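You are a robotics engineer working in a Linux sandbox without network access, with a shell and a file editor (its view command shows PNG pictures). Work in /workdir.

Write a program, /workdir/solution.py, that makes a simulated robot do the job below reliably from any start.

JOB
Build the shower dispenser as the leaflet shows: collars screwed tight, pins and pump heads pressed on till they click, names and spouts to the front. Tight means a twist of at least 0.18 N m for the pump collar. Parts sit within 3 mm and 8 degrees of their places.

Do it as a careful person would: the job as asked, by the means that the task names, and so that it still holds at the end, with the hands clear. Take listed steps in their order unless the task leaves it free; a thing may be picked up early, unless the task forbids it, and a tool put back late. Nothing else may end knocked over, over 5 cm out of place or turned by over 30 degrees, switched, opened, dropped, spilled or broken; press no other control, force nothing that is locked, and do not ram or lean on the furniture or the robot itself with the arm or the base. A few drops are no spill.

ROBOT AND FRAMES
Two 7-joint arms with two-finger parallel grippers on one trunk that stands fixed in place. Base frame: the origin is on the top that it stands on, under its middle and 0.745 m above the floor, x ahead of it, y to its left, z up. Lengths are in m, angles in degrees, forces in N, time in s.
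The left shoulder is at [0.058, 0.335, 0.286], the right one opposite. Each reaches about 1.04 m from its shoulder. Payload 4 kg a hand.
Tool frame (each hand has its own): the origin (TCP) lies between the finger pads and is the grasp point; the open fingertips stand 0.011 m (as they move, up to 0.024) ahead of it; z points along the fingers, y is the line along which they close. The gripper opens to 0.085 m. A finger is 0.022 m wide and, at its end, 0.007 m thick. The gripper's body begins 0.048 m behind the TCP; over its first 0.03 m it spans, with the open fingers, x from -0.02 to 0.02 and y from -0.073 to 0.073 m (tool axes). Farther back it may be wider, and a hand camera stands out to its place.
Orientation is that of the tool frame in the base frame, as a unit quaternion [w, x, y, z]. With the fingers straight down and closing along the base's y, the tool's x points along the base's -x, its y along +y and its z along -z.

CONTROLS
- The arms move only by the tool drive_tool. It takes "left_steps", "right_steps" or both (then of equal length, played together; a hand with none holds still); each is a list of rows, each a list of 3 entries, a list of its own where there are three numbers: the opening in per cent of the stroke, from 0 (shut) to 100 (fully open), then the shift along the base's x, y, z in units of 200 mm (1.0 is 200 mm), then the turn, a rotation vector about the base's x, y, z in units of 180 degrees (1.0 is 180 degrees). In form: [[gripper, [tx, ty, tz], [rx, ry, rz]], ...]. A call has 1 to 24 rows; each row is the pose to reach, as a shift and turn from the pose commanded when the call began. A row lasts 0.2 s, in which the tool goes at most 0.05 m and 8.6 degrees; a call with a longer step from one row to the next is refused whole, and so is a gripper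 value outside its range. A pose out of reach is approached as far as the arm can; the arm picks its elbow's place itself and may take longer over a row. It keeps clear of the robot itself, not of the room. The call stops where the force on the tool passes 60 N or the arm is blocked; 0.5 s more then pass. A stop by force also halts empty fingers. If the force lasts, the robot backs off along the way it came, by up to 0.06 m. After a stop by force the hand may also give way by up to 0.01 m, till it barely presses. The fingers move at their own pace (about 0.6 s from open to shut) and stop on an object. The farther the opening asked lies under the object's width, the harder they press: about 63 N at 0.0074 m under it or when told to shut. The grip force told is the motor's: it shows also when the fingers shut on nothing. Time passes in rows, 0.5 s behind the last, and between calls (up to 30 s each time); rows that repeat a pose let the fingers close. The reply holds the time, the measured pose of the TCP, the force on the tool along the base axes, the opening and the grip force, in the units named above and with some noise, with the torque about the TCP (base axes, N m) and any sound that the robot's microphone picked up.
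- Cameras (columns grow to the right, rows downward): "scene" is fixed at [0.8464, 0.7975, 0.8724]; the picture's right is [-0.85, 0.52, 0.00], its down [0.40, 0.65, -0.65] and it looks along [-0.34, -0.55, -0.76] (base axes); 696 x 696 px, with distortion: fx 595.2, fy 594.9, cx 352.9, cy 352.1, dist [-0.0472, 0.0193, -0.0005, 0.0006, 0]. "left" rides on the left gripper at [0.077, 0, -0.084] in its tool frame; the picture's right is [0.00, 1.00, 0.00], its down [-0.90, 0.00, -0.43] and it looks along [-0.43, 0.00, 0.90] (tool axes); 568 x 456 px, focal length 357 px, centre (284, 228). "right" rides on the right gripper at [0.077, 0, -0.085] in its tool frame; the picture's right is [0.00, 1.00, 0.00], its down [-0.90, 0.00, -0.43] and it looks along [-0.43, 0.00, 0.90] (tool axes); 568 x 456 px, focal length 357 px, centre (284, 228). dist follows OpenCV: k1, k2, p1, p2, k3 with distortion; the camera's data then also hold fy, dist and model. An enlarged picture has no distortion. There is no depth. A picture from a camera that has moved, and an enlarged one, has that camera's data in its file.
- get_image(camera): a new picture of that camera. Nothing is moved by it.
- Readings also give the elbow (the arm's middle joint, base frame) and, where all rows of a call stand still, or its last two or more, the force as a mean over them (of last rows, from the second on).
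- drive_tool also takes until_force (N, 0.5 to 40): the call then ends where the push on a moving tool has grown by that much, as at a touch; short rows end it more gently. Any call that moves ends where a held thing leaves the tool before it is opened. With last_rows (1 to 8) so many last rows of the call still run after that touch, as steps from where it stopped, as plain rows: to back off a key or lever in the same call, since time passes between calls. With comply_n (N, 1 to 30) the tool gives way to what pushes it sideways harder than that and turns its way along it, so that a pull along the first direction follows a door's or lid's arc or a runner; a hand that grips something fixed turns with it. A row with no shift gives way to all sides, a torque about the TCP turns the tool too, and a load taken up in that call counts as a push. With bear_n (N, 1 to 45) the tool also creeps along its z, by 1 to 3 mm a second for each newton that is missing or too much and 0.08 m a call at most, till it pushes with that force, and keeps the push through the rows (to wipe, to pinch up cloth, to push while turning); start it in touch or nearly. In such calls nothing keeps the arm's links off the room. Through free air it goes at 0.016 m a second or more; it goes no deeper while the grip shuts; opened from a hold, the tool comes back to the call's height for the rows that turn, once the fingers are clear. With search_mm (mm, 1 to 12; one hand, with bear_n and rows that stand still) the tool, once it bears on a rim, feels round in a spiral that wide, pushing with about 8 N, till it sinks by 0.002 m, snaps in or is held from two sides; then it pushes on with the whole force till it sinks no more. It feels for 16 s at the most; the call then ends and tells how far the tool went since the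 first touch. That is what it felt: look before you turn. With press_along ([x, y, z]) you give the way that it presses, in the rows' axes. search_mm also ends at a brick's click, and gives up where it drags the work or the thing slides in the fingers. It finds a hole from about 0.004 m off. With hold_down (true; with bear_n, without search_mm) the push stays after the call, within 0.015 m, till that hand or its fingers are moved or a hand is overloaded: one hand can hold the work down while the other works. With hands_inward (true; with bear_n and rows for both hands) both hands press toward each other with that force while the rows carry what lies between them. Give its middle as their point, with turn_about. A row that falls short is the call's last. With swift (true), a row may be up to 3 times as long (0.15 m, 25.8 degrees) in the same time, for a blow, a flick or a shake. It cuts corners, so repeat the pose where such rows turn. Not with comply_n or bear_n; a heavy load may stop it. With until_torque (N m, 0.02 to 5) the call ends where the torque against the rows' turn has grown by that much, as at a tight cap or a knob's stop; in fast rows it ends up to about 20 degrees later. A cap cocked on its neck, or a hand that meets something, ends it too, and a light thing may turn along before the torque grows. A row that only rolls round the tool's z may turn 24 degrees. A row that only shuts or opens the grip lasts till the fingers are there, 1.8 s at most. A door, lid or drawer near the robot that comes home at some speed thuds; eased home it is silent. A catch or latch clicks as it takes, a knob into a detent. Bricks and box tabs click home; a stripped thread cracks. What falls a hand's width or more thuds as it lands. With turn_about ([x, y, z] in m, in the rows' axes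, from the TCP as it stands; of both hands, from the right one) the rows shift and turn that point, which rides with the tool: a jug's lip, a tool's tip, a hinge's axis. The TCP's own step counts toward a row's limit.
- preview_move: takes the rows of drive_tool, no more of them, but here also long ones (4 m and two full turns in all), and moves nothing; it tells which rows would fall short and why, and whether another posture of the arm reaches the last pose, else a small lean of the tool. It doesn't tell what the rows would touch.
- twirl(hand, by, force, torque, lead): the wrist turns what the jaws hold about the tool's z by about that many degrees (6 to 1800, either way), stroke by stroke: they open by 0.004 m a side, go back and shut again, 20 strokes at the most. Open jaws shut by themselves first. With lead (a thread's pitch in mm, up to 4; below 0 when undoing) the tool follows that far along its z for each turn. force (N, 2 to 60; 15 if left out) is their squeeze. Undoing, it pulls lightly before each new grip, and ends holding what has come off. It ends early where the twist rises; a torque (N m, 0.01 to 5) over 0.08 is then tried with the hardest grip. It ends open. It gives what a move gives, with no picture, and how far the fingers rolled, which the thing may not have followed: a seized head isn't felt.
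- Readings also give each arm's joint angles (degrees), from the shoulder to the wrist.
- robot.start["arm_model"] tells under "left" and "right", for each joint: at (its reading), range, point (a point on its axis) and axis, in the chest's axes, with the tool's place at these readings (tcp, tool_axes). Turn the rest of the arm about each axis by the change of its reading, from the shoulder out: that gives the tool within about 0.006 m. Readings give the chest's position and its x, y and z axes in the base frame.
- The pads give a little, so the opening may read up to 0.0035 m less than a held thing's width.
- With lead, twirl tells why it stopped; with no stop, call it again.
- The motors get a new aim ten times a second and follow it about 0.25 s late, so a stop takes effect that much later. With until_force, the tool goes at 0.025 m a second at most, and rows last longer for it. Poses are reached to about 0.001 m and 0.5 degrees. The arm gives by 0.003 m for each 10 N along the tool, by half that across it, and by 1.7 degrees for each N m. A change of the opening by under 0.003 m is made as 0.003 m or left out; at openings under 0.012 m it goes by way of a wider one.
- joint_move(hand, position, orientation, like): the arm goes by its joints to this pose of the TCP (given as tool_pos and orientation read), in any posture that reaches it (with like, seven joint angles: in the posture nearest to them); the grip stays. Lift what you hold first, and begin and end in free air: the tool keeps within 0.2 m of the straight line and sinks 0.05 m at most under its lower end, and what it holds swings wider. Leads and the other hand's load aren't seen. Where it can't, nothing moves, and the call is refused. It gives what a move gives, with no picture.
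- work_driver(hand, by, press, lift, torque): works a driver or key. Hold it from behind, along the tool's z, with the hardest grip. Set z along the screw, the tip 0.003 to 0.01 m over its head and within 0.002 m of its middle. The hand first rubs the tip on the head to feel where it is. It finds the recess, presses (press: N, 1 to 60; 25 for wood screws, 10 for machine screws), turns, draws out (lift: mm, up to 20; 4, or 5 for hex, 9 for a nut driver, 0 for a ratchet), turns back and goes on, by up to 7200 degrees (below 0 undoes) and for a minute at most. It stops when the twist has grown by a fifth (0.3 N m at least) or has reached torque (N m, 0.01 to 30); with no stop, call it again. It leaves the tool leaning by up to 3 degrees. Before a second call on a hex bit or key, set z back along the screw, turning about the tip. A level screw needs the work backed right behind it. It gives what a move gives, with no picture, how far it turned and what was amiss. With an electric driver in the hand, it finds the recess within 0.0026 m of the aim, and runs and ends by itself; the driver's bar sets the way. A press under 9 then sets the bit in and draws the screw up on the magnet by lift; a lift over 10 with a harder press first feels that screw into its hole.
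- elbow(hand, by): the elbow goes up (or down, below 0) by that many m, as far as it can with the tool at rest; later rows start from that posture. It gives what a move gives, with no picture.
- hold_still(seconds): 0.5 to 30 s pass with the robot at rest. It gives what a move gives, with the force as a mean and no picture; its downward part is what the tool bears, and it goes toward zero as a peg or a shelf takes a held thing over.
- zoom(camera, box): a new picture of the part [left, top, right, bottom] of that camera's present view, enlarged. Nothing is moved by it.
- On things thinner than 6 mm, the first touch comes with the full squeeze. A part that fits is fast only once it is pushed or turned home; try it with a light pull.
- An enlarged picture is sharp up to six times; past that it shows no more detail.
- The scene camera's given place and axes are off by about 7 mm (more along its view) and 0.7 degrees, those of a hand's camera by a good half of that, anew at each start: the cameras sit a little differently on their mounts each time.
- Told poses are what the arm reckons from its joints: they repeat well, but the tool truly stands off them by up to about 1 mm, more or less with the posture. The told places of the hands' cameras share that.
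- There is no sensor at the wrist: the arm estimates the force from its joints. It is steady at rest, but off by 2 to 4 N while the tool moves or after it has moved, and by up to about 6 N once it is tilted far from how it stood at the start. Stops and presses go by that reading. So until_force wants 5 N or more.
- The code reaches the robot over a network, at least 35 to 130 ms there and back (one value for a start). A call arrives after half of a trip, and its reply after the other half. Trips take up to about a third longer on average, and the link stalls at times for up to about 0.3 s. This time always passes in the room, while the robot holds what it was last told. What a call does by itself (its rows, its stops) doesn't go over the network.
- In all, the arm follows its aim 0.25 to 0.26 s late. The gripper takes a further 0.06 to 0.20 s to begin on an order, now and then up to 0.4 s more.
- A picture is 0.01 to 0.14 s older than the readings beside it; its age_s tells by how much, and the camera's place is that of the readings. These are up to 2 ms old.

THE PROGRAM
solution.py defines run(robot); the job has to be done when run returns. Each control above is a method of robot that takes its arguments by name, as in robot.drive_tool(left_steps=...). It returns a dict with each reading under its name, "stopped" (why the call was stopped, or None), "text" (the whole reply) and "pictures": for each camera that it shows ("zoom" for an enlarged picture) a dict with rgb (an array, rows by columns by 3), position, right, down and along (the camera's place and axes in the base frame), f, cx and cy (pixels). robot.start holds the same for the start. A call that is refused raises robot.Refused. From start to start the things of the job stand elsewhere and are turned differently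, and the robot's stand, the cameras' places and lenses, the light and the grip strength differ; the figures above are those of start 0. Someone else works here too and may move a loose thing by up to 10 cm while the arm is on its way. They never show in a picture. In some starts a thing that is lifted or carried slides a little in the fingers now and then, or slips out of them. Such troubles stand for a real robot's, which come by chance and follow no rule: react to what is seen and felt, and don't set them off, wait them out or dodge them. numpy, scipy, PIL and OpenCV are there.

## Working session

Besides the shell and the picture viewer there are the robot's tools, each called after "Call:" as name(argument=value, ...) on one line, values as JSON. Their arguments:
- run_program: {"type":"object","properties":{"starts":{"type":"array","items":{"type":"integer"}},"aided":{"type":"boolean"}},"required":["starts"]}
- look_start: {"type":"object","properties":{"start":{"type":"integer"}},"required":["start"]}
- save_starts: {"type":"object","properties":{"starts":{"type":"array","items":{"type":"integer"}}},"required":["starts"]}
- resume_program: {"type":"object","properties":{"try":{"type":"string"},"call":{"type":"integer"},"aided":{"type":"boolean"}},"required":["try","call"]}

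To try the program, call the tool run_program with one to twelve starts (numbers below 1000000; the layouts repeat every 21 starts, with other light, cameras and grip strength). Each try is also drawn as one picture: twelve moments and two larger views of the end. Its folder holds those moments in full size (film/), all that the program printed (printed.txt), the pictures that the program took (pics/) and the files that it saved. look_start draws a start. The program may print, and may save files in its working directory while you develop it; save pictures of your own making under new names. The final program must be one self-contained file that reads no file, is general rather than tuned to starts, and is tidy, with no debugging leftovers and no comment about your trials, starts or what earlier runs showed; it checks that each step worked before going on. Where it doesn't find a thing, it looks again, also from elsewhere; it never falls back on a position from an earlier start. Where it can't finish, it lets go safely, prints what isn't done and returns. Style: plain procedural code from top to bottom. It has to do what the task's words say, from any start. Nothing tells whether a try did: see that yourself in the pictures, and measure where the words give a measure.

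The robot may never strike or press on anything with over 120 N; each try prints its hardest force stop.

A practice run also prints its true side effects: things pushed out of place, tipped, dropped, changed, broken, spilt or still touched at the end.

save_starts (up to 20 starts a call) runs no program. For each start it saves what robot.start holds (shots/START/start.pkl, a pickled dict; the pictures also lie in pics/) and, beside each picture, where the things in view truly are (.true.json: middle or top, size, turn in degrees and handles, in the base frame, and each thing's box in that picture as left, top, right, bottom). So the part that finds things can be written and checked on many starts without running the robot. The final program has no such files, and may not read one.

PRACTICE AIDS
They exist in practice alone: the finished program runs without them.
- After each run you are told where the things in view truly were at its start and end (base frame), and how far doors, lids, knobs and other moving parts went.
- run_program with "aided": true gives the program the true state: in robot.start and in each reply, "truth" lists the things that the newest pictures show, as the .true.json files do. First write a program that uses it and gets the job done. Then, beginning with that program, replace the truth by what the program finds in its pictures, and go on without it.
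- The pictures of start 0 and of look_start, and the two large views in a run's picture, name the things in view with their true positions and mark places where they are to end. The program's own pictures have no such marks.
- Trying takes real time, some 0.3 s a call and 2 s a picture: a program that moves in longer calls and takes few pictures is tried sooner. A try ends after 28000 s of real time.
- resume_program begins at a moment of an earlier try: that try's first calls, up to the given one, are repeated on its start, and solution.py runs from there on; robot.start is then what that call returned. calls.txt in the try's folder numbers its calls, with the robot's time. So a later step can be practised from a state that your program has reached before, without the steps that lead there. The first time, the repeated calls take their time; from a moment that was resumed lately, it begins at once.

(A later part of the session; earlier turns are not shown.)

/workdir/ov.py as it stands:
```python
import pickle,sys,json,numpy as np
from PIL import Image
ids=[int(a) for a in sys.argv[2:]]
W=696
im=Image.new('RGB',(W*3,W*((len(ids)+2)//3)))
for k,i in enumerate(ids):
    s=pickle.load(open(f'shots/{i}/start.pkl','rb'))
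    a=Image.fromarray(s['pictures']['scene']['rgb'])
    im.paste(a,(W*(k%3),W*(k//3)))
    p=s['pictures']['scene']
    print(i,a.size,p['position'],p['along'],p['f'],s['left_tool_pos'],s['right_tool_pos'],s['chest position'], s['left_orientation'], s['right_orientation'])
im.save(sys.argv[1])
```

Call:
run_program(starts=[0,1,2,3,4,5], aided=true)

```text
start 0: the program ran to its end; ended at 779 s after 500 calls; force stops 0; side effects: none; picture: runs/017_start0/film.png
truly, at the start (base frame, m): refill bottle middle [0.4, 0.018, 0.064], turned 21.0 degrees; name plate middle [0.605, -0.079, 0.027], turned 90.0 degrees; dosing pump middle [0.4, 0.435, 0.078], turned 90.0 degrees; refill bottle middle [0.427, -0.202, 0.022], turned -21.0 degrees; name plate middle [0.605, 0.085, 0.027], turned 90.0 degrees; dosing pump middle [0.4, 0.517, 0.078], turned 90.0 degrees; refill bottle middle [0.4, 0.085, 0.064], turned 90.0 degrees; name plate middle [0.605, 0.003, 0.027], turned 90.0 degrees; dosing pump middle [0.4, 0.599, 0.078], turned 90.0 degrees; locking bar middle [0.59, 0.26, 0.025], turned 90.0 degrees; drip trough middle [0.468, 0.0, 0.02], turned 90.0 degrees; drip grid middle [0.572, -0.016, 0.023], turned -90.0 degrees; pump collar middle [0.482, 0.44, 0.022], turned -175.0 degrees; pump head middle [0.544, 0.435, 0.021], turned 90.0 degrees; pump collar middle [0.465, 0.517, 0.022], turned 90.0 degrees; pump head middle [0.544, 0.517, 0.021], turned 90.0 degrees
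truly, at the end (base frame, m): refill bottle middle [0.435, 0.198, 0.07], turned 2.0 degrees; name plate middle [0.465, 0.198, 0.039], turned 90.0 degrees; dosing pump middle [0.435, 0.198, 0.09], turned 59.0 degrees; refill bottle middle [0.434, 0.26, 0.07], turned -180.0 degrees; name plate middle [0.464, 0.259, 0.039], turned 90.0 degrees; dosing pump middle [0.436, 0.321, 0.091], turned 61.0 degrees; refill bottle middle [0.435, 0.321, 0.07], turned 90.0 degrees; name plate middle [0.464, 0.322, 0.039], turned 90.0 degrees; dosing pump middle [0.433, 0.26, 0.091], turned 29.0 degrees; locking bar middle [0.435, 0.26, 0.104], turned 90.0 degrees; drip trough middle [0.495, 0.26, 0.026], turned 90.0 degrees; drip grid middle [0.495, 0.259, 0.032], turned -90.0 degrees; pump collar middle [0.482, 0.44, 0.022], turned -175.0 degrees; pump head middle [0.544, 0.435, 0.021], turned 90.0 degrees; pump collar middle [0.465, 0.517, 0.022], turned 90.0 degrees; pump head middle [0.544, 0.517, 0.021], turned 90.0 degrees
Not done: collar of the green bottle, collar of the orange bottle, collar of the blue bottle, head of the green bottle, head of the orange bottle, head of the blue bottle

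start 1: the program ran to its end; ended at 1642 s after 862 calls; force stops 0; side effects: none; picture: runs/017_start1/film.png
truly, at the start (base frame, m): refill bottle middle [0.45, -0.047, 0.064], turned 90.0 degrees; name plate middle [0.655, -0.129, 0.027], turned 90.0 degrees; dosing pump middle [0.45, 0.385, 0.078], turned 90.0 degrees; refill bottle middle [0.486, -0.249, 0.022], turned -24.0 degrees; name plate middle [0.655, 0.035, 0.027], turned 90.0 degrees; dosing pump middle [0.45, 0.467, 0.078], turned 90.0 degrees; refill bottle middle [0.45, 0.035, 0.064], turned 90.0 degrees; name plate middle [0.655, -0.047, 0.027], turned 90.0 degrees; dosing pump middle [0.45, 0.549, 0.078], turned 90.0 degrees; locking bar middle [0.64, 0.21, 0.025], turned 90.0 degrees; drip trough middle [0.518, -0.05, 0.02], turned 90.0 degrees; drip grid middle [0.592, -0.05, 0.023], turned 90.0 degrees; pump collar middle [0.515, 0.385, 0.022], turned 90.0 degrees; pump head middle [0.594, 0.385, 0.021], turned 90.0 degrees; pump collar middle [0.497, 0.464, 0.022], turned -174.0 degrees; pump head middle [0.594, 0.467, 0.021], turned 90.0 degrees
truly, at the end (base frame, m): refill bottle middle [0.485, 0.149, 0.07], turned 90.0 degrees; name plate middle [0.515, 0.148, 0.039], turned 89.0 degrees; dosing pump middle [0.486, 0.149, 0.09], turned 26.0 degrees; refill bottle middle [0.485, 0.211, 0.07], turned 180.0 degrees; name plate middle [0.515, 0.21, 0.039], turned 90.0 degrees; dosing pump middle [0.485, 0.272, 0.09], turned 92.0 degrees; refill bottle middle [0.485, 0.272, 0.07], turned 180.0 degrees; name plate middle [0.515, 0.272, 0.039], turned 90.0 degrees; dosing pump middle [0.485, 0.211, 0.09], turned 51.0 degrees; locking bar middle [0.485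, 0.21, 0.104], turned 90.0 degrees; drip trough middle [0.545, 0.21, 0.026], turned 89.0 degrees; drip grid middle [0.545, 0.21, 0.032], turned 89.0 degrees; pump collar middle [0.485, 0.272, 0.117], turned 74.0 degrees; pump head middle [0.594, 0.385, 0.021], turned 90.0 degrees; pump collar middle [0.485, 0.211, 0.117], turned 166.0 degrees; pump head middle [0.594, 0.467, 0.021], turned 90.0 degrees
Not done: collar of the blue bottle, head of the green bottle, head of the orange bottle, head of the blue bottle

start 2: the program ran to its end; ended at 247 s after 158 calls; force stops 0; side effects: none; picture: runs/017_start2/film.png
truly, at the start (base frame, m): refill bottle middle [0.214, -0.069, 0.064], turned 45.0 degrees; name plate middle [0.301, -0.272, 0.027], turned 45.0 degrees; dosing pump middle [0.52, 0.237, 0.078], turned 45.0 degrees; refill bottle middle [0.107, -0.228, 0.022], turned 156.0 degrees; name plate middle [0.417, -0.156, 0.027], turned 45.0 degrees; dosing pump middle [0.578, 0.295, 0.078], turned 45.0 degrees; refill bottle middle [0.353, 0.118, 0.064], turned 52.0 degrees; name plate middle [0.359, -0.214, 0.027], turned 45.0 degrees; dosing pump middle [0.636, 0.353, 0.078], turned 45.0 degrees; locking bar middle [0.53, -0.021, 0.025], turned 45.0 degrees; drip trough middle [0.26, -0.119, 0.02], turned 45.0 degrees; drip grid middle [0.313, -0.171, 0.023], turned 45.0 degrees; pump collar middle [0.566, 0.191, 0.022], turned 45.0 degrees; pump head middle [0.621, 0.135, 0.021], turned 45.0 degrees; pump collar middle [0.641, 0.242, 0.022], turned 129.0 degrees; pump head middle [0.679, 0.193, 0.021], turned 45.0 degrees
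truly, at the end (base frame, m): refill bottle middle [0.214, -0.069, 0.064], turned 45.0 degrees; name plate middle [0.301, -0.272, 0.027], turned 45.0 degrees; dosing pump middle [0.52, 0.237, 0.078], turned 45.0 degrees; refill bottle middle [0.107, -0.228, 0.022], turned 156.0 degrees; name plate middle [0.417, -0.156, 0.027], turned 45.0 degrees; dosing pump middle [0.578, 0.295, 0.078], turned 45.0 degrees; refill bottle middle [0.353, 0.118, 0.064], turned 53.0 degrees; name plate middle [0.359, -0.214, 0.027], turned 45.0 degrees; dosing pump middle [0.636, 0.353, 0.078], turned 45.0 degrees; locking bar middle [0.53, -0.021, 0.025], turned 45.0 degrees; drip trough middle [0.463, 0.047, 0.026], turned 45.0 degrees; drip grid middle [0.46, 0.045, 0.038], turned 45.0 degrees; pump collar middle [0.566, 0.191, 0.022], turned 45.0 degrees; pump head middle [0.621, 0.135, 0.021], turned 45.0 degrees; pump collar middle [0.641, 0.242, 0.022], turned 129.0 degrees; pump head middle [0.679, 0.193, 0.021], turned 45.0 degrees
Not done: drip grid, green name plate, orange name plate, blue name plate, green bottle, orange bottle, blue bottle, locking bar, first pin, second pin, pump of the green bottle, pump of the orange bottle, pump of the blue bottle, collar of the green bottle, collar of the orange bottle, collar of the blue bottle, head of the green bottle, head of the orange bottle, head of the blue bottle

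start 3: the program ran to its end; ended at 241 s after 146 calls; force stops 0; side effects: none; picture: runs/017_start3/film.png
truly, at the start (base frame, m): refill bottle middle [0.45, -0.047, 0.064], turned 90.0 degrees; name plate middle [0.655, -0.129, 0.027], turned 90.0 degrees; dosing pump middle [0.45, 0.385, 0.078], turned 90.0 degrees; refill bottle middle [0.501, -0.254, 0.022], turned -61.0 degrees; name plate middle [0.655, 0.035, 0.027], turned 90.0 degrees; dosing pump middle [0.45, 0.467, 0.078], turned 90.0 degrees; refill bottle middle [0.45, 0.035, 0.064], turned 90.0 degrees; name plate middle [0.655, -0.047, 0.027], turned 90.0 degrees; dosing pump middle [0.45, 0.549, 0.078], turned 90.0 degrees; locking bar middle [0.64, 0.21, 0.025], turned 90.0 degrees; drip trough middle [0.512, -0.032, 0.02], turned 90.0 degrees; drip grid middle [0.588, -0.07, 0.023], turned 101.0 degrees; pump collar middle [0.498, 0.402, 0.022], turned -164.0 degrees; pump head middle [0.587, 0.39, 0.021], turned -93.0 degrees; pump collar middle [0.515, 0.467, 0.022], turned 90.0 degrees; pump head middle [0.594, 0.467, 0.021], turned 90.0 degrees
truly, at the end (base frame, m): refill bottle middle [0.45, -0.047, 0.064], turned 90.0 degrees; name plate middle [0.655, -0.129, 0.027], turned 90.0 degrees; dosing pump middle [0.45, 0.385, 0.078], turned 90.0 degrees; refill bottle middle [0.501, -0.254, 0.022], turned -61.0 degrees; name plate middle [0.655, 0.035, 0.027], turned 90.0 degrees; dosing pump middle [0.45, 0.467, 0.078], turned 90.0 degrees; refill bottle middle [0.45, 0.035, 0.064], turned 90.0 degrees; name plate middle [0.655, -0.047, 0.027], turned 90.0 degrees; dosing pump middle [0.45, 0.549, 0.078], turned 90.0 degrees; locking bar middle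 [0.64, 0.21, 0.025], turned 90.0 degrees; drip trough middle [0.544, 0.211, 0.026], turned 90.0 degrees; drip grid middle [0.544, 0.211, 0.032], turned 90.0 degrees; pump collar middle [0.498, 0.402, 0.022], turned -164.0 degrees; pump head middle [0.587, 0.39, 0.021], turned -93.0 degrees; pump collar middle [0.515, 0.467, 0.022], turned 90.0 degrees; pump head middle [0.594, 0.467, 0.021], turned 90.0 degrees
Not done: drip grid, green name plate, orange name plate, blue name plate, green bottle, orange bottle, blue bottle, locking bar, first pin, second pin, pump of the green bottle, pump of the orange bottle, pump of the blue bottle, collar of the green bottle, collar of the orange bottle, collar of the blue bottle, head of the green bottle, head of the orange bottle, head of the blue bottle

start 4: the program ran to its end; ended at 915 s after 646 calls; force stops 0; side effects: none; picture: runs/017_start4/film.png
truly, at the start (base frame, m): refill bottle middle [0.216, -0.042, 0.064], turned 36.0 degrees; name plate middle [0.301, -0.272, 0.027], turned 45.0 degrees; dosing pump middle [0.52, 0.237, 0.078], turned 45.0 degrees; refill bottle middle [0.045, -0.184, 0.022], turned -81.0 degrees; name plate middle [0.417, -0.156, 0.027], turned 45.0 degrees; dosing pump middle [0.578, 0.295, 0.078], turned 45.0 degrees; refill bottle middle [0.279, 0.045, 0.064], turned -60.0 degrees; name plate middle [0.359, -0.214, 0.027], turned 45.0 degrees; dosing pump middle [0.636, 0.353, 0.078], turned 45.0 degrees; locking bar middle [0.53, -0.021, 0.025], turned 45.0 degrees; drip trough middle [0.26, -0.119, 0.02], turned 45.0 degrees; drip grid middle [0.313, -0.171, 0.023], turned 45.0 degrees; pump collar middle [0.566, 0.191, 0.022], turned 45.0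 degrees; pump head middle [0.621, 0.135, 0.021], turned 45.0 degrees; pump collar middle [0.624, 0.249, 0.022], turned 45.0 degrees; pump head middle [0.679, 0.193, 0.021], turned 45.0 degrees
truly, at the end (base frame, m): refill bottle middle [0.216, -0.042, 0.064], turned 36.0 degrees; name plate middle [0.398, 0.023, 0.039], turned 45.0 degrees; dosing pump middle [0.52, 0.237, 0.078], turned 45.0 degrees; refill bottle middle [0.045, -0.184, 0.022], turned -81.0 degrees; name plate middle [0.417, -0.156, 0.027], turned 45.0 degrees; dosing pump middle [0.578, 0.295, 0.078], turned 45.0 degrees; refill bottle middle [0.279, 0.045, 0.064], turned -60.0 degrees; name plate middle [0.359, -0.214, 0.027], turned 45.0 degrees; dosing pump middle [0.636, 0.353, 0.078], turned 45.0 degrees; locking bar middle [0.53, -0.021, 0.025], turned 45.0 degrees; drip trough middle [0.463, 0.046, 0.026], turned 45.0 degrees; drip grid middle [0.464, 0.046, 0.032], turned 45.0 degrees; pump collar middle [0.566, 0.191, 0.022], turned 45.0 degrees; pump head middle [0.621, 0.135, 0.021], turned 45.0 degrees; pump collar middle [0.624, 0.249, 0.022], turned 45.0 degrees; pump head middle [0.679, 0.193, 0.021], turned 45.0 degrees
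Not done: orange name plate, blue name plate, green bottle, orange bottle, blue bottle, locking bar, first pin, second pin, pump of the green bottle, pump of the orange bottle, pump of the blue bottle, collar of the green bottle, collar of the orange bottle, collar of the blue bottle, head of the green bottle, head of the orange bottle, head of the blue bottle

start 5: the program ran to its end; ended at 199 s after 116 calls; force stops 0; side effects: none; picture: runs/017_start5/film.png
truly, at the start (base frame, m): refill bottle middle [0.013, -0.177, 0.022], turned -64.0 degrees; name plate middle [0.301, -0.272, 0.027], turned 45.0 degrees; dosing pump middle [0.52, 0.237, 0.078], turned 45.0 degrees; name plate middle [0.417, -0.156, 0.027], turned 45.0 degrees; dosing pump middle [0.578, 0.295, 0.078], turned 45.0 degrees; refill bottle middle [0.272, -0.011, 0.064], turned 45.0 degrees; name plate middle [0.359, -0.214, 0.027], turned 45.0 degrees; dosing pump middle [0.636, 0.353, 0.078], turned 45.0 degrees; locking bar middle [0.53, -0.021, 0.025], turned 45.0 degrees; drip trough middle [0.26, -0.119, 0.02], turned 45.0 degrees; drip grid middle [0.313, -0.171, 0.023], turned 45.0 degrees; pump collar middle [0.566, 0.191, 0.022], turned 45.0 degrees; pump head middle [0.621, 0.135, 0.021], turned 45.0 degrees; pump collar middle [0.612, 0.235, 0.022], turned 144.0 degrees; pump head middle [0.679, 0.193, 0.021], turned 45.0 degrees; pump collar middle [0.697, 0.307, 0.022], turned -46.0 degrees
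truly, at the end (base frame, m): refill bottle middle [0.013, -0.177, 0.022], turned -64.0 degrees; name plate middle [0.301, -0.272, 0.027], turned 45.0 degrees; dosing pump middle [0.52, 0.237, 0.078], turned 45.0 degrees; refill bottle middle [0.193, -0.064, 0.064], turned 44.0 degrees; name plate middle [0.417, -0.156, 0.027], turned 45.0 degrees; dosing pump middle [0.578, 0.295, 0.078], turned 45.0 degrees; refill bottle middle [0.272, -0.011, 0.064], turned 45.0 degrees; name plate middle [0.359, -0.214, 0.027], turned 45.0 degrees; dosing pump middle [0.636, 0.353, 0.078], turned 45.0 degrees; locking bar middle [0.53, -0.021, 0.025], turned 45.0 degrees; drip trough middle [0.464, 0.046, 0.026], turned 45.0 degrees; drip grid middle [0.463, 0.046, 0.032], turned 45.0 degrees; pump collar middle [0.566, 0.191, 0.022], turned 45.0 degrees; pump head middle [0.621, 0.135, 0.021], turned 45.0 degrees; pump collar middle [0.612, 0.235, 0.022], turned 144.0 degrees; pump head middle [0.679, 0.193, 0.021], turned 45.0 degrees
Not done: drip grid, green name plate, orange name plate, blue name plate, green bottle, orange bottle, blue bottle, locking bar, first pin, second pin, pump of the green bottle, pump of the orange bottle, pump of the blue bottle, collar of the green bottle, collar of the orange bottle, collar of the blue bottle, head of the green bottle, head of the orange bottle, head of the blue bottle
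```

```bash
cd /workdir; for s in 2 3 5; do echo "=== $s"; grep -v -E 'snap|travel.*True|choose_goal.*True' runs/017_start$s/log.txt | sed -n '/===== drip grid/,$p' | cut -c1-200 | head -40; done
```

```text
=== 2
  83  122.0  ===== drip grid
  83  122.0  plan drip grid ('left', '3.0', 52.0, 'W[ 109.2 -260.5   34.  -180.     0.2  -90. ]', 'W[  60.4    0.    43.8 -180.     0.   -90. ]', '0.9', False) cpu0.1
  89  129.0   recognise drip grid left [ 313.3  -173.29   27.01] 12 -> (0.87,way0,W[ 106.3 -259.4   -0.6   -0.2   -0.1  180. ]) cpu0.6
  89  129.0  inspect drip grid left -> True cpu0.7
  89  129.0  plan drip grid ('left', '3.0', 52.0, 'W[ 106.3 -259.5   34.2  179.9    0.2  -90. ]', 'W[  60.4    0.    43.8 -180.     0.   -90. ]', '0.9', False) cpu0.1
  94  138.0  take drip grid leg -> True cpu0.0
 100  143.2   look_in_hand drip grid left -> True cpu0.0
 100  143.2   base [ 0.2  0.3 -0.1  0.1  0.1 -0.1]
 102  146.7   short 5.022302942155839
 105  150.2  put drip grid leg -> True cpu0.7
 108  151.3  base [-0.  -0.4 -0.  -0.2 -0.   0.1]
 108  151.3  measured W[  59.3   -1.1   12.8    0.3    0.3 -179.9] 0.8371870973023119
 108  151.3  plan drip grid ('left', '5.1', 46.0, 'W[  59.1   -0.9   49.  -179.7   -0.3  -89.9]', 'W[  60.4   -0.    45.3 -180.     0.   -90. ]', '0.0', False) cpu1.1
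 112  155.8   recognise drip grid left [461.02  45.7   39.71] 12 -> (0.57,way0,W[  60.4   -0.4   -0.1   -0.3   -0.  -179.2]) cpu0.7
 112  155.8  inspect drip grid left -> True cpu0.8
 112  155.8  plan drip grid ('left', '4.7', 46.0, 'W[  59.1   -0.6   49.7 -179.9   -1.2  -89.8]', 'W[  60.4   -0.    45.3 -180.     0.   -90. ]', '0.0', False) cpu0.9
 115  163.6   ## drive_tool {'stopped': 'stopped in row 1 (left hand): the held thing left the tool; the commanded pose is now the measured one', 'stopped in row 1 (left hand)': 'the held thing left t
 118  166.9  take drip grid leg -> False cpu0.0
 118  166.9  plan drip grid ('left', '5.3', 46.0, 'W[ 59.1  -0.6  49.7 179.9   1.2  90.2]', 'W[  60.4   -0.    45.3 -180.     0.   -90. ]', '0.0', False) cpu1.4
 123  181.1   recognise drip grid left [460.98  45.66  40.39] 12 -> (0.56,way0,W[ 58.3   1.5  -0.1  -0.4  -0.1 178.9]) cpu0.8
 123  181.1  inspect drip grid left -> True cpu0.8
 123  181.1  plan drip grid ('left', '3.3', 46.0, 'W[ 59.1  -1.   50.2 179.9  -0.7  90.1]', 'W[ 60.4  -0.   43.8 180.    0.   90. ]', '0.9', False) cpu0.2
 129  191.4  take drip grid leg -> False cpu0.0
 129  191.4  plan drip grid ('left', '3.8', 46.0, 'W[  59.1   -1.    50.2 -179.9    0.7  -89.9]', 'W[ 60.4  -0.   43.8 180.    0.   90. ]', '0.9', False) cpu0.4
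 134  204.6   recognise drip grid left [461.12  45.89  42.36] 12 -> (0.60,way0,W[  59.8    0.5   -0.1   -0.2   -0.  -179.1]) cpu0.8
 134  204.6  inspect drip grid left -> True cpu0.9
 134  204.6  plan drip grid ('left', '3.2', 46.0, 'W[  58.9   -0.7   50.1 -180.     0.5  -89.9]', 'W[  60.4   -0.    43.8 -180.     0.   -90. ]', '0.9', False) cpu0.2
 139  213.5  take drip grid leg -> True cpu0.0
 143  215.4   look_in_hand drip grid left -> True cpu0.3
 143  215.4   base [-0.1  0.5  0.3  0.2  0.  -0.1]
 144  218.2   ## drive_tool {'stopped': 'stopped in row 6 (left hand): the force on the tool changed by as much as was asked; the commanded pose now li', 'stopped in row 6 (left hand)': "the force on 
 145  219.4   ## drive_tool {'stopped': 'stopped in row 3 (left hand): the force on the tool changed by as much as was asked; the commanded pose now li', 'stopped in row 3 (left hand)': "the force on 
 146  220.8    ## drive_tool {'stopped': 'stopped in row 2 (left hand): the held thing left the tool; the commanded pose is now the measured one', 'the left tool went since the first touch': [0.0007, 
 146  220.8   feel_round left -> None cpu0.0
 146  220.8   short 18.65462090007678
 147  221.7  put drip grid leg -> False cpu0.6
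 151  230.1    TRUTH unknown drip grid [59. -2. 26.] 45.0 4 off 99
 152  230.1     recognise drip grid scene [510.66 -44.1   27.  ] 30 -> (0.21,way1,W[ 201.   -29.2   20.8 -180.    -0.1    0.2]) cpu0.8
 153  230.1     recognise drip grid scene [478.49  65.9   27.  ] 30 -> (0.47,way0,W[ 56.    5.   -0.2  -0.1  -0.  179.2]) cpu1.2
 154  230.1     recognise drip grid scene [442.49  29.9   27.  ] 30 -> (0.47,way0,W[ 56.    5.1  -0.2  -0.   -0.  179.2]) cpu1.1
=== 3
  93  139.9  ===== drip grid
  93  139.9  plan drip grid ('left', '3.2', 52.0, 'W[ 104.7 -280.1   33.8  180.     0.2  -79.3]', 'W[  60.4    0.    43.8 -180.     0.   -90. ]', '2.1', False) cpu0.2
  99  147.7   recognise drip grid left [589.22 -71.36  27.03] 12 -> (0.81,way0,W[ 103.2 -280.1   -1.     0.1    0.1   10.7]) cpu0.7
  99  147.7  inspect drip grid left -> True cpu0.8
  99  147.7  plan drip grid ('left', '3.2', 52.0, 'W[ 103.3 -280.2   33.7  179.9    0.1  -79.3]', 'W[  60.4    0.    43.8 -180.     0.   -90. ]', '2.1', False) cpu0.1
 104  156.6  take drip grid leg -> True cpu0.0
 108  160.5   look_in_hand drip grid left -> True cpu0.0
 108  160.5   base [-0.7  0.3 -0.2  0.1  0.1  0. ]
 110  164.2   short 2.912035297715896
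 113  167.5  put drip grid leg -> True cpu0.4
 116  168.6  base [ 0.2 -0.4  0.3 -0.1  0.   0.1]
 116  168.6  measured W[60.7 -0.5 13.  -0.1  0.1 -0.1] 0.8214193270553516
 116  168.6  plan drip grid ('left', '3.9', 52.0, 'W[ 60.8  -0.4  47.8 179.9  -0.1 -90.1]', 'W[ 60.4   0.   43.8 180.    0.  -90. ]', '5.5', False) cpu0.7
 120  172.7   recognise drip grid left [545.84 208.39  40.14] 12 -> (0.57,way0,W[59.7  0.2 -0.8 -0.  -0.   0.1]) cpu0.6
 120  172.7  inspect drip grid left -> True cpu0.7
 120  172.7  plan drip grid ('left', '4.9', 52.0, 'W[  60.8   -0.1   49.2 -179.6   -0.6  -90.1]', 'W[ 60.4   0.   45.3 180.    0.  -90. ]', '4.4', False) cpu1.0
 125  182.4  take drip grid leg -> True cpu0.0
 129  184.3   look_in_hand drip grid left -> True cpu0.3
 129  184.3   base [-0.2  0.5 -0.3  0.1 -0.1 -0.1]
 131  188.3   ## drive_tool {'stopped': 'stopped in row 4 (left hand): the force on the tool changed by as much as was asked; the commanded pose now li', 'stopped in row 4 (left hand)': "the force on 
 132  194.9    ## drive_tool {'stopped': 'stopped in row 2 (left hand): it sank and bears again, or is held from two sides; the commanded pose is now th', 'the left tool went since the first touch': [
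 132  194.9   feel_round left -> None cpu0.0
 132  194.9   short 5.803414660906853
 135  198.6  put drip grid leg -> True cpu0.6
 138  199.7  base [-0.1  0.1 -0.1  0.1  0.3  0. ]
 138  199.7  measured W[59.3 -1.9 14.5 -0.3 -0.1  0.1] 0.8463233264961413
 138  199.7  plan drip grid ('left', '3.9', 46.0, 'W[  59.2   -1.7   49.3 -179.9   -0.3  -89.9]', 'W[  60.4   -0.    43.8 -180.     0.   -90. ]', '5.6', False) cpu0.6
 142  203.8   recognise drip grid left [544.22 207.39  40.99] 12 -> (0.61,way0,W[58.2 11.2  0.2 -0.2 -0.3 -0.2]) cpu0.5
 142  203.8  inspect drip grid left -> True cpu0.6
 142  203.8  plan drip grid None cpu9.9
 142  203.8  plan drip grid None cpu9.8
 142  203.8  plan drip grid None cpu10.2
 142  203.8  plan drip grid None cpu10.2
 142  203.8  plan drip grid None cpu10.0
 142  203.8  plan drip grid None cpu10.1
 142  203.8  plan drip grid None cpu9.8
 142  203.8  plan drip grid None cpu10.4
 142  203.8  FAILED drip grid W[58.2 11.2  0.2 -0.2 -0.3 -0.2]
 144  239.5  END cpu 150.703128764
 146  240.6  TRUTH unknown drip grid [59.  2. 21.] 90.0 0 off 14
=== 5
  83  129.2  ===== drip grid
  83  129.2  plan drip grid ('left', '3.1', 52.0, 'W[ 107.  -260.2   33.3 -180.    -0.    89.8]', 'W[ 60.4   0.   43.8 180.    0.   90. ]', '1.7', False) cpu0.2
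  89  136.1   recognise drip grid left [ 315.05 -172.86   27.06] 12 -> (0.80,way0,W[ 105.  -264.4   -1.4   -0.    -0.1  179.8]) cpu0.6
  89  136.1  inspect drip grid left -> True cpu0.8
  89  136.1  plan drip grid ('left', '3.1', 52.0, 'W[ 105.1 -260.7   33.3 -180.    -0.    89.8]', 'W[ 60.4   0.   43.8 180.    0.   90. ]', '1.7', False) cpu0.1
  94  144.6  take drip grid leg -> True cpu0.0
 100  149.7   look_in_hand drip grid left -> True cpu0.0
 100  149.7   base [-0.1 -0.4 -0.2 -0.1  0.1  0. ]
 102  153.1   short 5.042288837623239
 105  156.1  put drip grid leg -> True cpu0.7
 108  157.2  base [ 0.2  0.6  0.2  0.1 -0.  -0.1]
 108  157.2  measured W[ 60.5   1.3  12.9  -0.7   0.2 179.8] 0.8237105139937156
 108  157.2  plan drip grid ('left', '4.7', 52.0, 'W[ 60.3   0.8  49.2 179.8  -0.7  89.8]', 'W[ 60.4   0.   45.3 180.    0.   90. ]', '0.7', False) cpu1.2
 112  161.6   recognise drip grid left [465.47  46.03  41.18] 12 -> (0.87,way0,W[ 62.1 -10.2  -1.4  -0.1  -0.1 179.8]) cpu0.8
 112  161.6  inspect drip grid left -> True cpu0.9
 112  161.6  plan drip grid None cpu11.2
 112  161.6  plan drip grid None cpu10.9
 112  161.6  plan drip grid None cpu11.3
 112  161.6  plan drip grid None cpu11.3
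 112  161.6  plan drip grid None cpu11.1
 112  161.6  plan drip grid None cpu10.8
 112  161.6  plan drip grid None cpu10.8
 112  161.6  plan drip grid None cpu11.3
 112  161.6  plan drip grid None cpu11.2
 112  161.6  FAILED drip grid W[ 62.1 -10.2  -1.4  -0.1  -0.1 179.8]
 114  197.6  END cpu 147.955415139
 116  198.7  TRUTH unknown drip grid [59. -1. 19.] 45.0 0 off 14
```

```bash
cd /workdir; cat dev/dv.py dev/ov.py dev/sub.py
```

```text
import itertools,numpy as np,cv2,pickle,glob,sys,time
from scipy.spatial.transform import Rotation
from PIL import Image
np.set_printoptions(precision=2,suppress=True,linewidth=170)
for _f in sorted(glob.glob('/workdir/dev/p[1-9]*.py')): exec(compile(open(_f).read(),_f,'exec'))
def load(d,n,ks=None):
    D=pickle.load(open(f'{d}/{n}.pkl','rb'))
    return [dict(as_view(p,D['hand']),r=D['r']) for k,p in enumerate(D['pics']) if ks is None or k in ks]
def draw(view,items,others=(),s=1):
    im=cv2.resize(view['rgb'],None,fx=s,fy=s,interpolation=cv2.INTER_CUBIC)
    for body,T in items:
        X,px,n,o,i=edge_points(view,body,T,others)
        for p,oo in zip((px+.5)*s-.5,o): cv2.circle(im,tuple(int(round(a*16)) for a in p),8,(255,255,0) if oo else (255,0,255),-1,cv2.LINE_8,4)
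    return im
def mont(ims,cols,out='/workdir/m.png',scale=1):
    h=max(i.shape[0] for i in ims);w=max(i.shape[1] for i in ims)
    M=np.zeros((h*((len(ims)+cols-1)//cols),w*cols,3),'u1')
    for k,i in enumerate(ims): M[k//cols*h:k//cols*h+i.shape[0],k%cols*w:k%cols*w+i.shape[1]]=i
    if scale!=1: M=cv2.resize(M,None,fx=scale,fy=scale,interpolation=cv2.INTER_AREA)
    Image.fromarray(M).save(out)
def six(T): return np.r_[T[:3,3],Rotation.from_matrix(T[:3,:3]).as_euler('xyz',degrees=True)]
def joint(items,reaches,eye='left',fixeye=False):
    """items: list of dict(views, make(params)->shape, par{}, free[], T, spread)"""
    for reach in reaches:
        n=6+sum(6+len(it.get('free',[])) for it in items);H=np.zeros((n,n));g=np.zeros(n);k=6;st=[]
        H[:6,:6]=np.diag(np.array([10,10,10,.02,.02,.02])**-2.)*(1e12 if fixeye else 1)
        for it in items:
            free=it.get('free',[]);par=it.get('par',{});b=it['make'](**par);T=it['T'];m=6+len(free);db=[]
            for f in free:
                for e in (.002,-.002):
                    b2=it['make'](**dict(par,**{f:par[f]+e}))
                    if len(b2['P'])==len(b['P']):break
                else: b2=b
                db.append((b2,e))
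            ws=[]
            for v in it['views']:
                X,way,e,w,idx=edge_rows(v,b,T,reach,it.get('others',()))
                if not len(X):continue
                C=camera(v);wl=way@C[:3,:3]
                J=np.zeros((len(X),n));J[:,:6]=-np.c_[wl,np.cross(apply(inverse(C),X),wl)]
                J[:,k:k+6]=np.c_[way,np.cross(X-T[:3,3],way)]
                for j,(b2,eps) in enumerate(db):
                    out=unit(X-apply(T,b['P'][idx]))
                    J[:,k+6+j]=((((b2['P']-b['P'])[idx]@T[:3,:3].T)+out*(b2['radius']-b['radius'])[idx,None])*way).sum(1)/eps
                ww=w/(.35+.5*reach)**2;H+=J.T@(J*ww[:,None]);g+=J.T@(ww*e);ws.append(np.c_[w,e])
            sp=np.array(it.get('spread',[5]*6),float);sp[3:]=np.radians(sp[3:])
            H[k:k+m,k:k+m]+=np.diag(np.r_[np.maximum(sp,1e-6),np.full(len(free),1.)]**-2);k+=m
            ws=np.vstack(ws);st.append((round(np.minimum(ws[:,0]*2.5,1).mean(),2).item(),round(np.sqrt((ws[:,0]*ws[:,1]**2).sum()/ws[:,0].sum()),3).item()))
        x=np.linalg.solve(H,g);sd=np.sqrt(np.diag(np.linalg.inv(H)));EYES[eye]=EYES.get(eye,np.eye(4))@nudge(np.eye(4),x[:6]);k=6
        for it in items:
            it['T']=nudge(it['T'],x[k:k+6]);k+=6;it['sd']={}
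            for f in it.get('free',[]): it['par'][f]+=x[k];it['sd'][f]=sd[k];k+=1
    print('eye',six(EYES[eye]),st)
    for it in items: print('  ',it.get('name',''),six(it['T']),' '.join('%s=%.2f(%.2f)'%(f,it['par'][f],it['sd'][f]) for f in it.get('free',[])))
import warnings;warnings.filterwarnings('ignore')
def rundir(r): return '/workdir/runs/'+r if isinstance(r,str) and not r.startswith('/') else r
def getv(r,n,restore=True):
    D=pickle.load(open('%s/v%03d.pkl'%(rundir(r),n),'rb'));rgb=cv2.imdecode(D['jpg'],1)
    v=dict(D['view'],rgb=rgb,like={},soft=cv2.GaussianBlur(np.sqrt(rgb.astype(np.float32)+12)*20,(0,0),0.8))
    if restore:
        s=D['state'];EYES.clear();EYES.update(s['EYES']);FIXED.clear();FIXED.update(s['FIXED']);WORK[:]=s['WORK'];ARMS.update(s['ARMS']);STATE.update(reply=D['reply'],busy=s['busy'])
        PARTS[:]=kit()
        PARTS.extend(new_part('tube','tube','wood') for _ in s['parts'][len(PARTS):])
        for p,q in zip(PARTS,s['parts']): p.update({k:x for k,x in q.items() if k not in('place',)},rest=None if q['rest'] is None or not q['rest'] else p['rests'][q['rest'][0]])
    return v
def nlast(r): return len(glob.glob(rundir(r)+'/v*.pkl'))
def W(T): return six(inverse(WORK)@T).round(1)
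def P(name): return [p for p in PARTS if p['name'].startswith(name)][0]
def log(*a): print(*a)
def _s(T): return W(T)
# ov.py run:view,view ... [cN] [raw] [sX] -> montage with the known parts drawn (state as of the NEXT view if there is one)
exec(open('/workdir/dev/dv.py').read())
ims=[];raw='raw' in sys.argv;cols=int(([a[1:] for a in sys.argv if a[0]=='c' and a[1:].isdigit()]+[3])[0]);sc=float(([a[1:] for a in sys.argv if a[0]=='s' and a[1].isdigit()]+[1])[0])
for a in sys.argv[1:]:
    if ':' not in a: continue
    r,ks=a.split(':')
    for k in ks.split(','):
        k=int(k);k=k if k>0 else nlast(r)+k+1
        v=getv(r,k)
        if k<nlast(r): getv(r,k+1)
        items=[(p['body'],p['pose']) for p in PARTS if p['pose'] is not None]+[(BASE,WORK)]+[(p['body'],v['tool']@p['grip']) for p in PARTS if p['grip'] is not None and 'tool' in v]
        im=v['rgb'].copy() if raw else draw(v,items,[x for x in standing()])
        cv2.putText(im,'%s #%d'%(r[-7:],k),(4,14),0,.45,(255,0,0),1);ims.append(im)
mont(ims,min(cols,len(ims)),scale=sc)
def sub(f,a,b):
    f='/workdir/dev/'+f;s=open(f).read(); assert s.count(a)==1,(f,a,s.count(a)); open(f,'w').write(s.replace(a,b))
def between_(f,a,b,new):
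    f='/workdir/dev/'+f;s=open(f).read();i=s.index(a);j=s.index(b,i) if b else len(s);open(f,'w').write(s[:i]+new+s[j:])
```

```bash
cd /workdir; grep -n -B3 -A1 'measured' runs/017_start5/log.txt | cut -c1-150; for s in 0 1 4; do grep -E 'measured|=====' runs/017_start$s/log.txt | head -4 | cut -c1-150; done
```

```text
126-  74  109.4   base [-0.4 -0.7  0.9 -0.  -0.  -0.3]
127-  74  109.4   choose_goal drip trough leg True -> True cpu0.0
128-  76  112.8   ## drive_tool {'stopped': 'stopped in row 4 (left hand): the force on the tool changed by as much as was asked; the commanded pose n
129:  77  124.9    ## drive_tool {'stopped': 'stopped in row 2 (left hand): it sank and bears again, or is held from two sides; the commanded pose is 
130-  77  124.9   feel_round left -> None cpu0.0
--
133-  82  129.2  snap left #40 f357
134-  83  129.2  snap left #41 f401
135-  83  129.2  base [-0.2  0.1  0.2 -0.  -0.1  0.5]
136:  83  129.2  measured W[ 59.5   0.9   6.4  -0.   -0.2 180. ] 0.9912536443148688
137-  83  129.2  done drip trough W[ 59.5   0.9   6.4  -0.   -0.2 180. ]
--
154- 107  157.2  snap left #45 f357
155- 108  157.2  snap left #46 f403
156- 108  157.2  base [ 0.2  0.6  0.2  0.1 -0.  -0.1]
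157: 108  157.2  measured W[ 60.5   1.3  12.9  -0.7   0.2 179.8] 0.8237105139937156
158- 108  157.2  plan drip grid ('left', '4.7', 52.0, 'W[ 60.3   0.8  49.2 179.8  -0.7  89.8]', 'W[ 60.4   0.   45.3 180.    0.   90. ]', '0.7', False
  57   47.6  ===== drip trough
  76  129.7    ## drive_tool {'stopped': 'stopped in row 2 (left hand): it sank and bears again, or is held from two sides; the commanded pose is now 
  82  134.5  measured W[60.2 -0.2  9.9  2.  -0.7 -0.5] 0.9899349723129087
 105  160.7  measured W[60.6 -0.   6.  -0.  -0.   0.1] 0.9956140350877193
  62   45.4  ===== drip trough
  81  136.8    ## drive_tool {'stopped': 'stopped in row 2 (left hand): it sank and bears again, or is held from two sides; the commanded pose is now 
  87  141.2  measured W[59.3 -1.   8.5 -2.3  0.1 -0.1] 0.8567637809013066
  87  141.2  ===== drip grid
  60   45.9  ===== drip trough
  87  129.0  measured W[ 59.9   0.1   5.9   0.2  -0.6 179.7] 0.9918032786885246
  87  129.0  ===== drip grid
 112  156.4  measured W[ 61.    0.5   9.9   0.7  -0.3 179.6] 0.8989390559966051
```

```bash
cd /workdir; python dev/ov.py 017_start5:45,46,47 c3; python dev/ov.py 017_start5:45,46,47 c3 raw; cp m.png m1.png; python dev/ov.py 017_start5:45,46,47 c3; python - <<'E'
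from PIL import Image
a=Image.open('/workdir/m.png');b=Image.open('/workdir/m1.png');c=Image.new('RGB',(a.width,a.height*2));c.paste(a,(0,0));c.paste(b,(0,a.height));c.save('/workdir/m.png')
E
```

```text
(no output)
```

View /workdir/m.png

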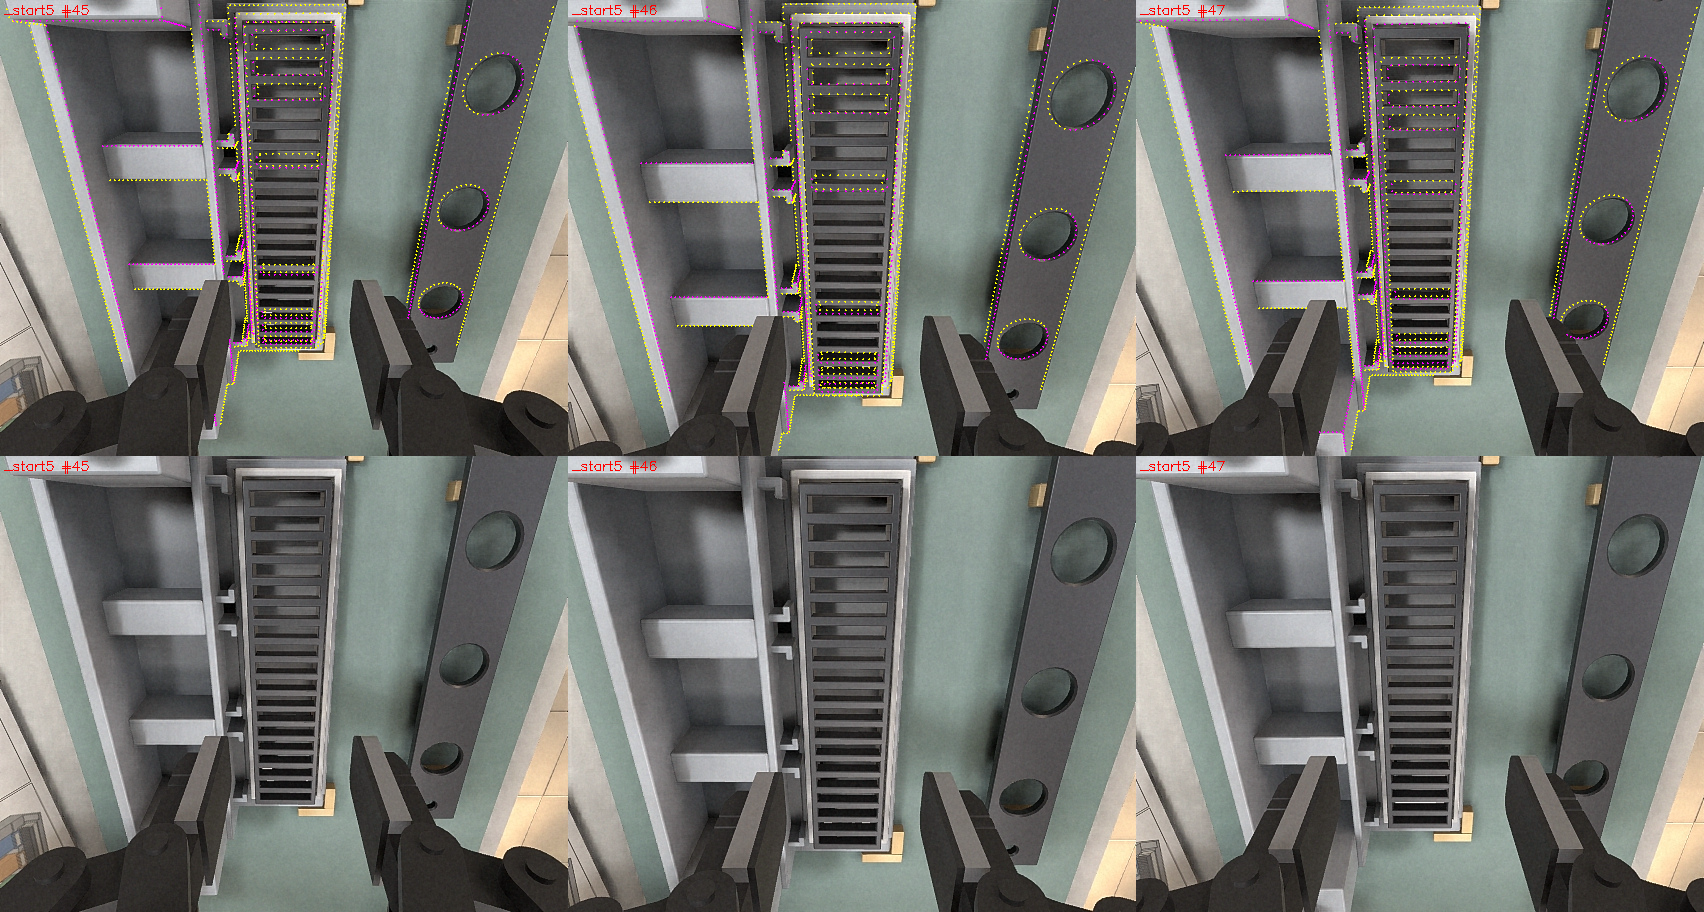

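```bash
cd /workdir; grep -v -E 'snap |travel.*True|choose_goal.*True|inspect.*True|  base |look_in_hand.*True|plan ' runs/017_start0/log.txt | sed -n '/===== drip trough/,$p' | sed 's/stopped in row//g; s/the force on the tool changed by as much as was asked/FORCE/' | cut -c1-150 | head -150
```

```text
  57   47.6  ===== drip trough
  67  110.3  take drip trough leg -> True cpu0.0
  75  120.3   ## drive_tool {'stopped': ' 4 (left hand): FORCE; the commanded pose now li', ' 4 (left hand)': "the force on the tool changed by as muc
  76  129.7    ## drive_tool {'stopped': ' 2 (left hand): it sank and bears again, or is held from two sides; the commanded pose is now th', 'the left
  76  129.7   feel_round left -> None cpu0.0
  76  129.7   short 0.03130976019179599
  79  133.4  put drip trough leg -> True cpu0.6
  82  134.5  measured W[60.2 -0.2  9.9  2.  -0.7 -0.5] 0.9899349723129087
  86  138.4   recognise drip trough left [494.82 259.34  30.32] 12 -> (0.91,way0,W[59.4 -0.7 -0.5  0.2  0.1  0.1]) cpu0.7
  91  147.2  take drip trough leg -> True cpu0.0
  99  155.6   short 2.298211317826272
 102  159.6  put drip trough leg -> True cpu0.7
 105  160.7  measured W[60.6 -0.   6.  -0.  -0.   0.1] 0.9956140350877193
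 105  160.7  done drip trough W[60.6 -0.   6.  -0.  -0.   0.1]
 105  160.7  ===== drip grid
 111  169.4   recognise drip grid left [574.27 -17.05  27.03] 12 -> (0.72,way0,W[ 137.2 -275.4   -1.7    0.1   -0.     0.2]) cpu0.7
 116  178.8  take drip grid leg -> True cpu0.0
 124  188.2   short 7.304672675763271
 127  191.4  put drip grid leg -> True cpu0.6
 130  192.6  measured W[60.7 -2.2 11.7 -1.2  0.1 -0.2] 0.8021410341936214
 130  192.6  done drip grid W[60.7 -2.2 11.7 -1.2  0.1 -0.2]
 130  192.6  ===== green name plate
 141  209.6  take green name plate leg -> True cpu0.0
 142  210.9    ## drive_tool {'stopped': ' 2 (left hand): the held thing left the tool; the commanded pose is now the measured one', ' 2 (left hand)':
 142  210.9   travel left W[  30.   -61.8  108.9 -180.     0.   -90. ] green name plate -> False cpu0.2
 142  210.9  put green name plate leg -> False cpu0.2
 146  217.8    TRUTH unknown name plate [ 171. -338.   13.] 90.0 0 off 81
 147  217.8     recognise green name plate scene [599.57 -86.95  30.  ] 21.40 -> (0.97,way0,W[ 173.  -339.6   -1.9    0.3   -0.    -0.2]) cpu0.8
 147  217.8    seek green name plate scene arr(35, 3) -> True cpu1.4
 147  217.8   survey (green name plate) -> None cpu1.5
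 147  217.8  find green name plate -> True cpu1.5
 157  235.5  take green name plate leg -> True cpu0.0
 165  246.7   short 1.7856308342347091
 168  250.4  put green name plate leg -> True cpu0.5
 171  251.5  measured W[ 30.1 -61.4  11.3   0.3   0.2  -0.2] 0.9764342541164822
 171  251.5  done green name plate W[ 30.1 -61.4  11.3   0.3   0.2  -0.2]
 171  251.5  ===== orange name plate
 182  267.0  take orange name plate leg -> True cpu0.0
 189  275.9   short 1.8405283413178921
 192  279.4  put orange name plate leg -> True cpu0.4
 195  280.6  measured W[29.5  0.  12.2  0.2  0.4 -0. ] 0.9862096134202305
 195  280.6  done orange name plate W[29.5  0.  12.2  0.2  0.4 -0. ]
 195  280.6  ===== blue name plate
 206  296.6  take blue name plate leg -> True cpu0.0
 214  307.1   short 1.9074969982855805
 217  310.8  put blue name plate leg -> True cpu0.5
 220  311.9  measured W[29.9 62.1 12.7 -0.4 -0.  -0.4] 0.9737991266375546
 220  311.9  done blue name plate W[29.9 62.1 12.7 -0.4 -0.  -0.4]
 220  311.9  ===== green bottle
 231  329.8  take green bottle leg -> True cpu0.0
 239  342.9   short -0.4844554202590814
 242  346.1  put green bottle leg -> True cpu0.6
 245  347.3  measured W[ -0.2 -61.7   5.3   0.    0.1   0.4] 0.9097341754054296
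 245  347.3  done green bottle W[ -0.2 -61.7   5.3   0.    0.1   0.4]
 245  347.3  ===== orange bottle
 257  374.5  take orange bottle leg -> True cpu0.0
 259  376.9    REFUSED joint_move it found no way there; nothing moved
 267  396.2   ## drive_tool {'stopped': ' 14 (right hand): FORCE; the commanded pose now ', ' 14 (right hand)': "the force on the tool changed by as m
 268  402.2    ## drive_tool {'stopped': ' 2 (right hand): it sank and bears again, or is held from two sides; the commanded pose is now t', 'the righ
 268  402.2   feel_round right -> None cpu0.0
 268  402.2   short 1.226786285107849
 271  405.5  put orange bottle leg -> True cpu1.0
 274  406.6  measured W[-0.1  1.1  5.7 -0.2  0.1 90.8] 0.9647954325538036
 274  406.6  done orange bottle W[-0.1  1.1  5.7 -0.2  0.1 90.8]
 274  406.6  ===== blue bottle
 286  430.2  take blue bottle leg -> True cpu0.0
 294  442.8   short 0.5899220054611476
 297  446.0  put blue bottle leg -> True cpu0.5
 300  447.2  measured W[ 0.3 61.5  5.6 -0.2  0.3 -0.1] 0.9599849779203714
 300  447.2  done blue bottle W[ 0.3 61.5  5.6 -0.2  0.3 -0.1]
 300  447.2  ===== locking bar
 311  462.7  take locking bar leg -> True cpu0.0
 318  471.3   short 0.22702616932137687
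 321  474.5  put locking bar leg -> True cpu0.4
 324  475.7  measured W[-0.4  0.4 89.2 -0.5 -0.3 -0.5] 0.9919655154034552
 324  475.7  done locking bar W[-0.4  0.4 89.2 -0.5 -0.3 -0.5]
 324  475.7  ===== first pin
 334  490.9  take first pin leg -> True cpu0.0
 341  499.6   ## drive_tool {'stopped': ' 6 (left hand): FORCE; the commanded pose now li', ' 6 (left hand)': "the force on the tool changed by as muc
 347  504.6    ## drive_tool {'heard': 'snap'} [-4.5, 0.3, 23.7] 0.0149 52.2
 348  505.4   push_home left 50 -> True cpu0.0
 348  505.4   short -0.0618367849380661
 351  508.9  put first pin leg -> True cpu0.5
 354  510.1  measured W[   0.2 -100.6   95.1    0.6    0.3  -59.8] 0.9452222791211359
 354  510.1  done first pin W[   0.2 -100.6   95.1    0.6    0.3  -59.8]
 354  510.1  ===== second pin
 364  524.8  take second pin leg -> True cpu0.0
 371  533.8   ## drive_tool {'stopped': ' 6 (left hand): FORCE; the commanded pose now li', ' 6 (left hand)': "the force on the tool changed by as muc
 377  538.7    ## drive_tool {'heard': 'snap'} [-5.0, 1.0, 22.7] 0.0149 51.8
 378  539.5   push_home left 50 -> True cpu0.0
 378  539.5   short -0.8873185934397441
 381  543.3  put second pin leg -> True cpu0.4
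 384  544.4  measured W[  0.4 100.2  95.8  -0.3   0.5 -59.8] 0.9787317124182868
 384  544.4  done second pin W[  0.4 100.2  95.8  -0.3   0.5 -59.8]
 384  544.4  ===== pump of the green bottle
 392  555.6  take pump of the green bottle leg -> False cpu0.0
 400  568.3  take pump of the green bottle leg -> True cpu0.0
 408  581.9   ## drive_tool {'stopped': ' 2 (left hand): FORCE; the commanded pose now li', ' 2 (left hand)': "the force on the tool changed by as muc
 408  581.9   short 1.109422989678933
 411  585.1  put pump of the green bottle leg -> True cpu0.6
 414  586.2  measured W[ -0.6 -62.  110.7  -0.1  -0.  -30. ] 0.9511035693482766
 414  586.2  done pump of the green bottle W[ -0.6 -62.  110.7  -0.1  -0.  -30. ]
 414  586.2  ===== pump of the orange bottle
 423  601.0  take pump of the orange bottle leg -> True cpu0.0
 431  614.0   short -0.31544159724504084
 434  617.9  put pump of the orange bottle leg -> True cpu0.6
 437  619.0  measured W[ -1.2   1.4 110.1  -0.1  -0.1 -60. ] 0.9482659521557036
 437  619.0  done pump of the orange bottle W[ -1.2   1.4 110.1  -0.1  -0.1 -60. ]
 437  619.0  ===== pump of the blue bottle
 446  634.7  take pump of the blue bottle leg -> True cpu0.0
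 453  646.6   short 0.45328363756263457
 456  650.0  put pump of the blue bottle leg -> True cpu0.4
 459  651.1  measured W[  1.6  63.1 110.7  -0.2  -0.  -29.9] 0.9707394429615566
 459  651.1  done pump of the blue bottle W[  1.6  63.1 110.7  -0.2  -0.  -29.9]
 459  651.1  ===== collar of the green bottle
 469  667.9  take collar of the green bottle leg -> True cpu0.0
 475  677.7   ## drive_tool {'stopped': ' 14 (left hand): FORCE; the commanded pose now l', ' 14 (left hand)': "the force on the tool changed by as mu
 475  677.7   short 6.387258088390496
 478  681.2  put collar of the green bottle leg -> True cpu0.6
 481  682.3  measured W[ -0.8 -63.3 103.    0.5  -0.2 -90.4] 0.935033827325223
 486  686.2    measured W[ -0.7 -63.3 103.6   0.6  -0.4 -90.6] 0.944262658795224
 486  686.2   come_upright collar of the green bottle 108.50 42 -> (left,W[  -1.   -63.2  130.4  180.    -0.  -120. ]) cpu0.7
 488  722.3   ## twirl {'fingers rolled': 360.0, 'strokes': 4} [-0.7, -1.4, -0.1] 0.0439 0.1
 490  755.4   ## twirl {'fingers rolled': 360.0, 'strokes': 4} [-0.5, -1.5, -0.1] 0.0446 0.1
 492  768.4   ## twirl {'stopped': 'the twist at the wrist rose to the torque asked for', 'fingers rolled': 11.0, 'strokes': 2} [-1.8, -0.5, 0.6] 0.04
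 494  770.5  tighten collar of the green bottle -> None cpu0.9
 497  771.6  measured W[ -0.5 -62.4  98.4   0.7  -0.1 -90.4] 0.92751673513384
 497  771.6  FAILED collar of the green bottle W[ -0.5 -62.4  98.4   0.7  -0.1 -90.4]
 498  778.0  END cpu 75.762306528
```

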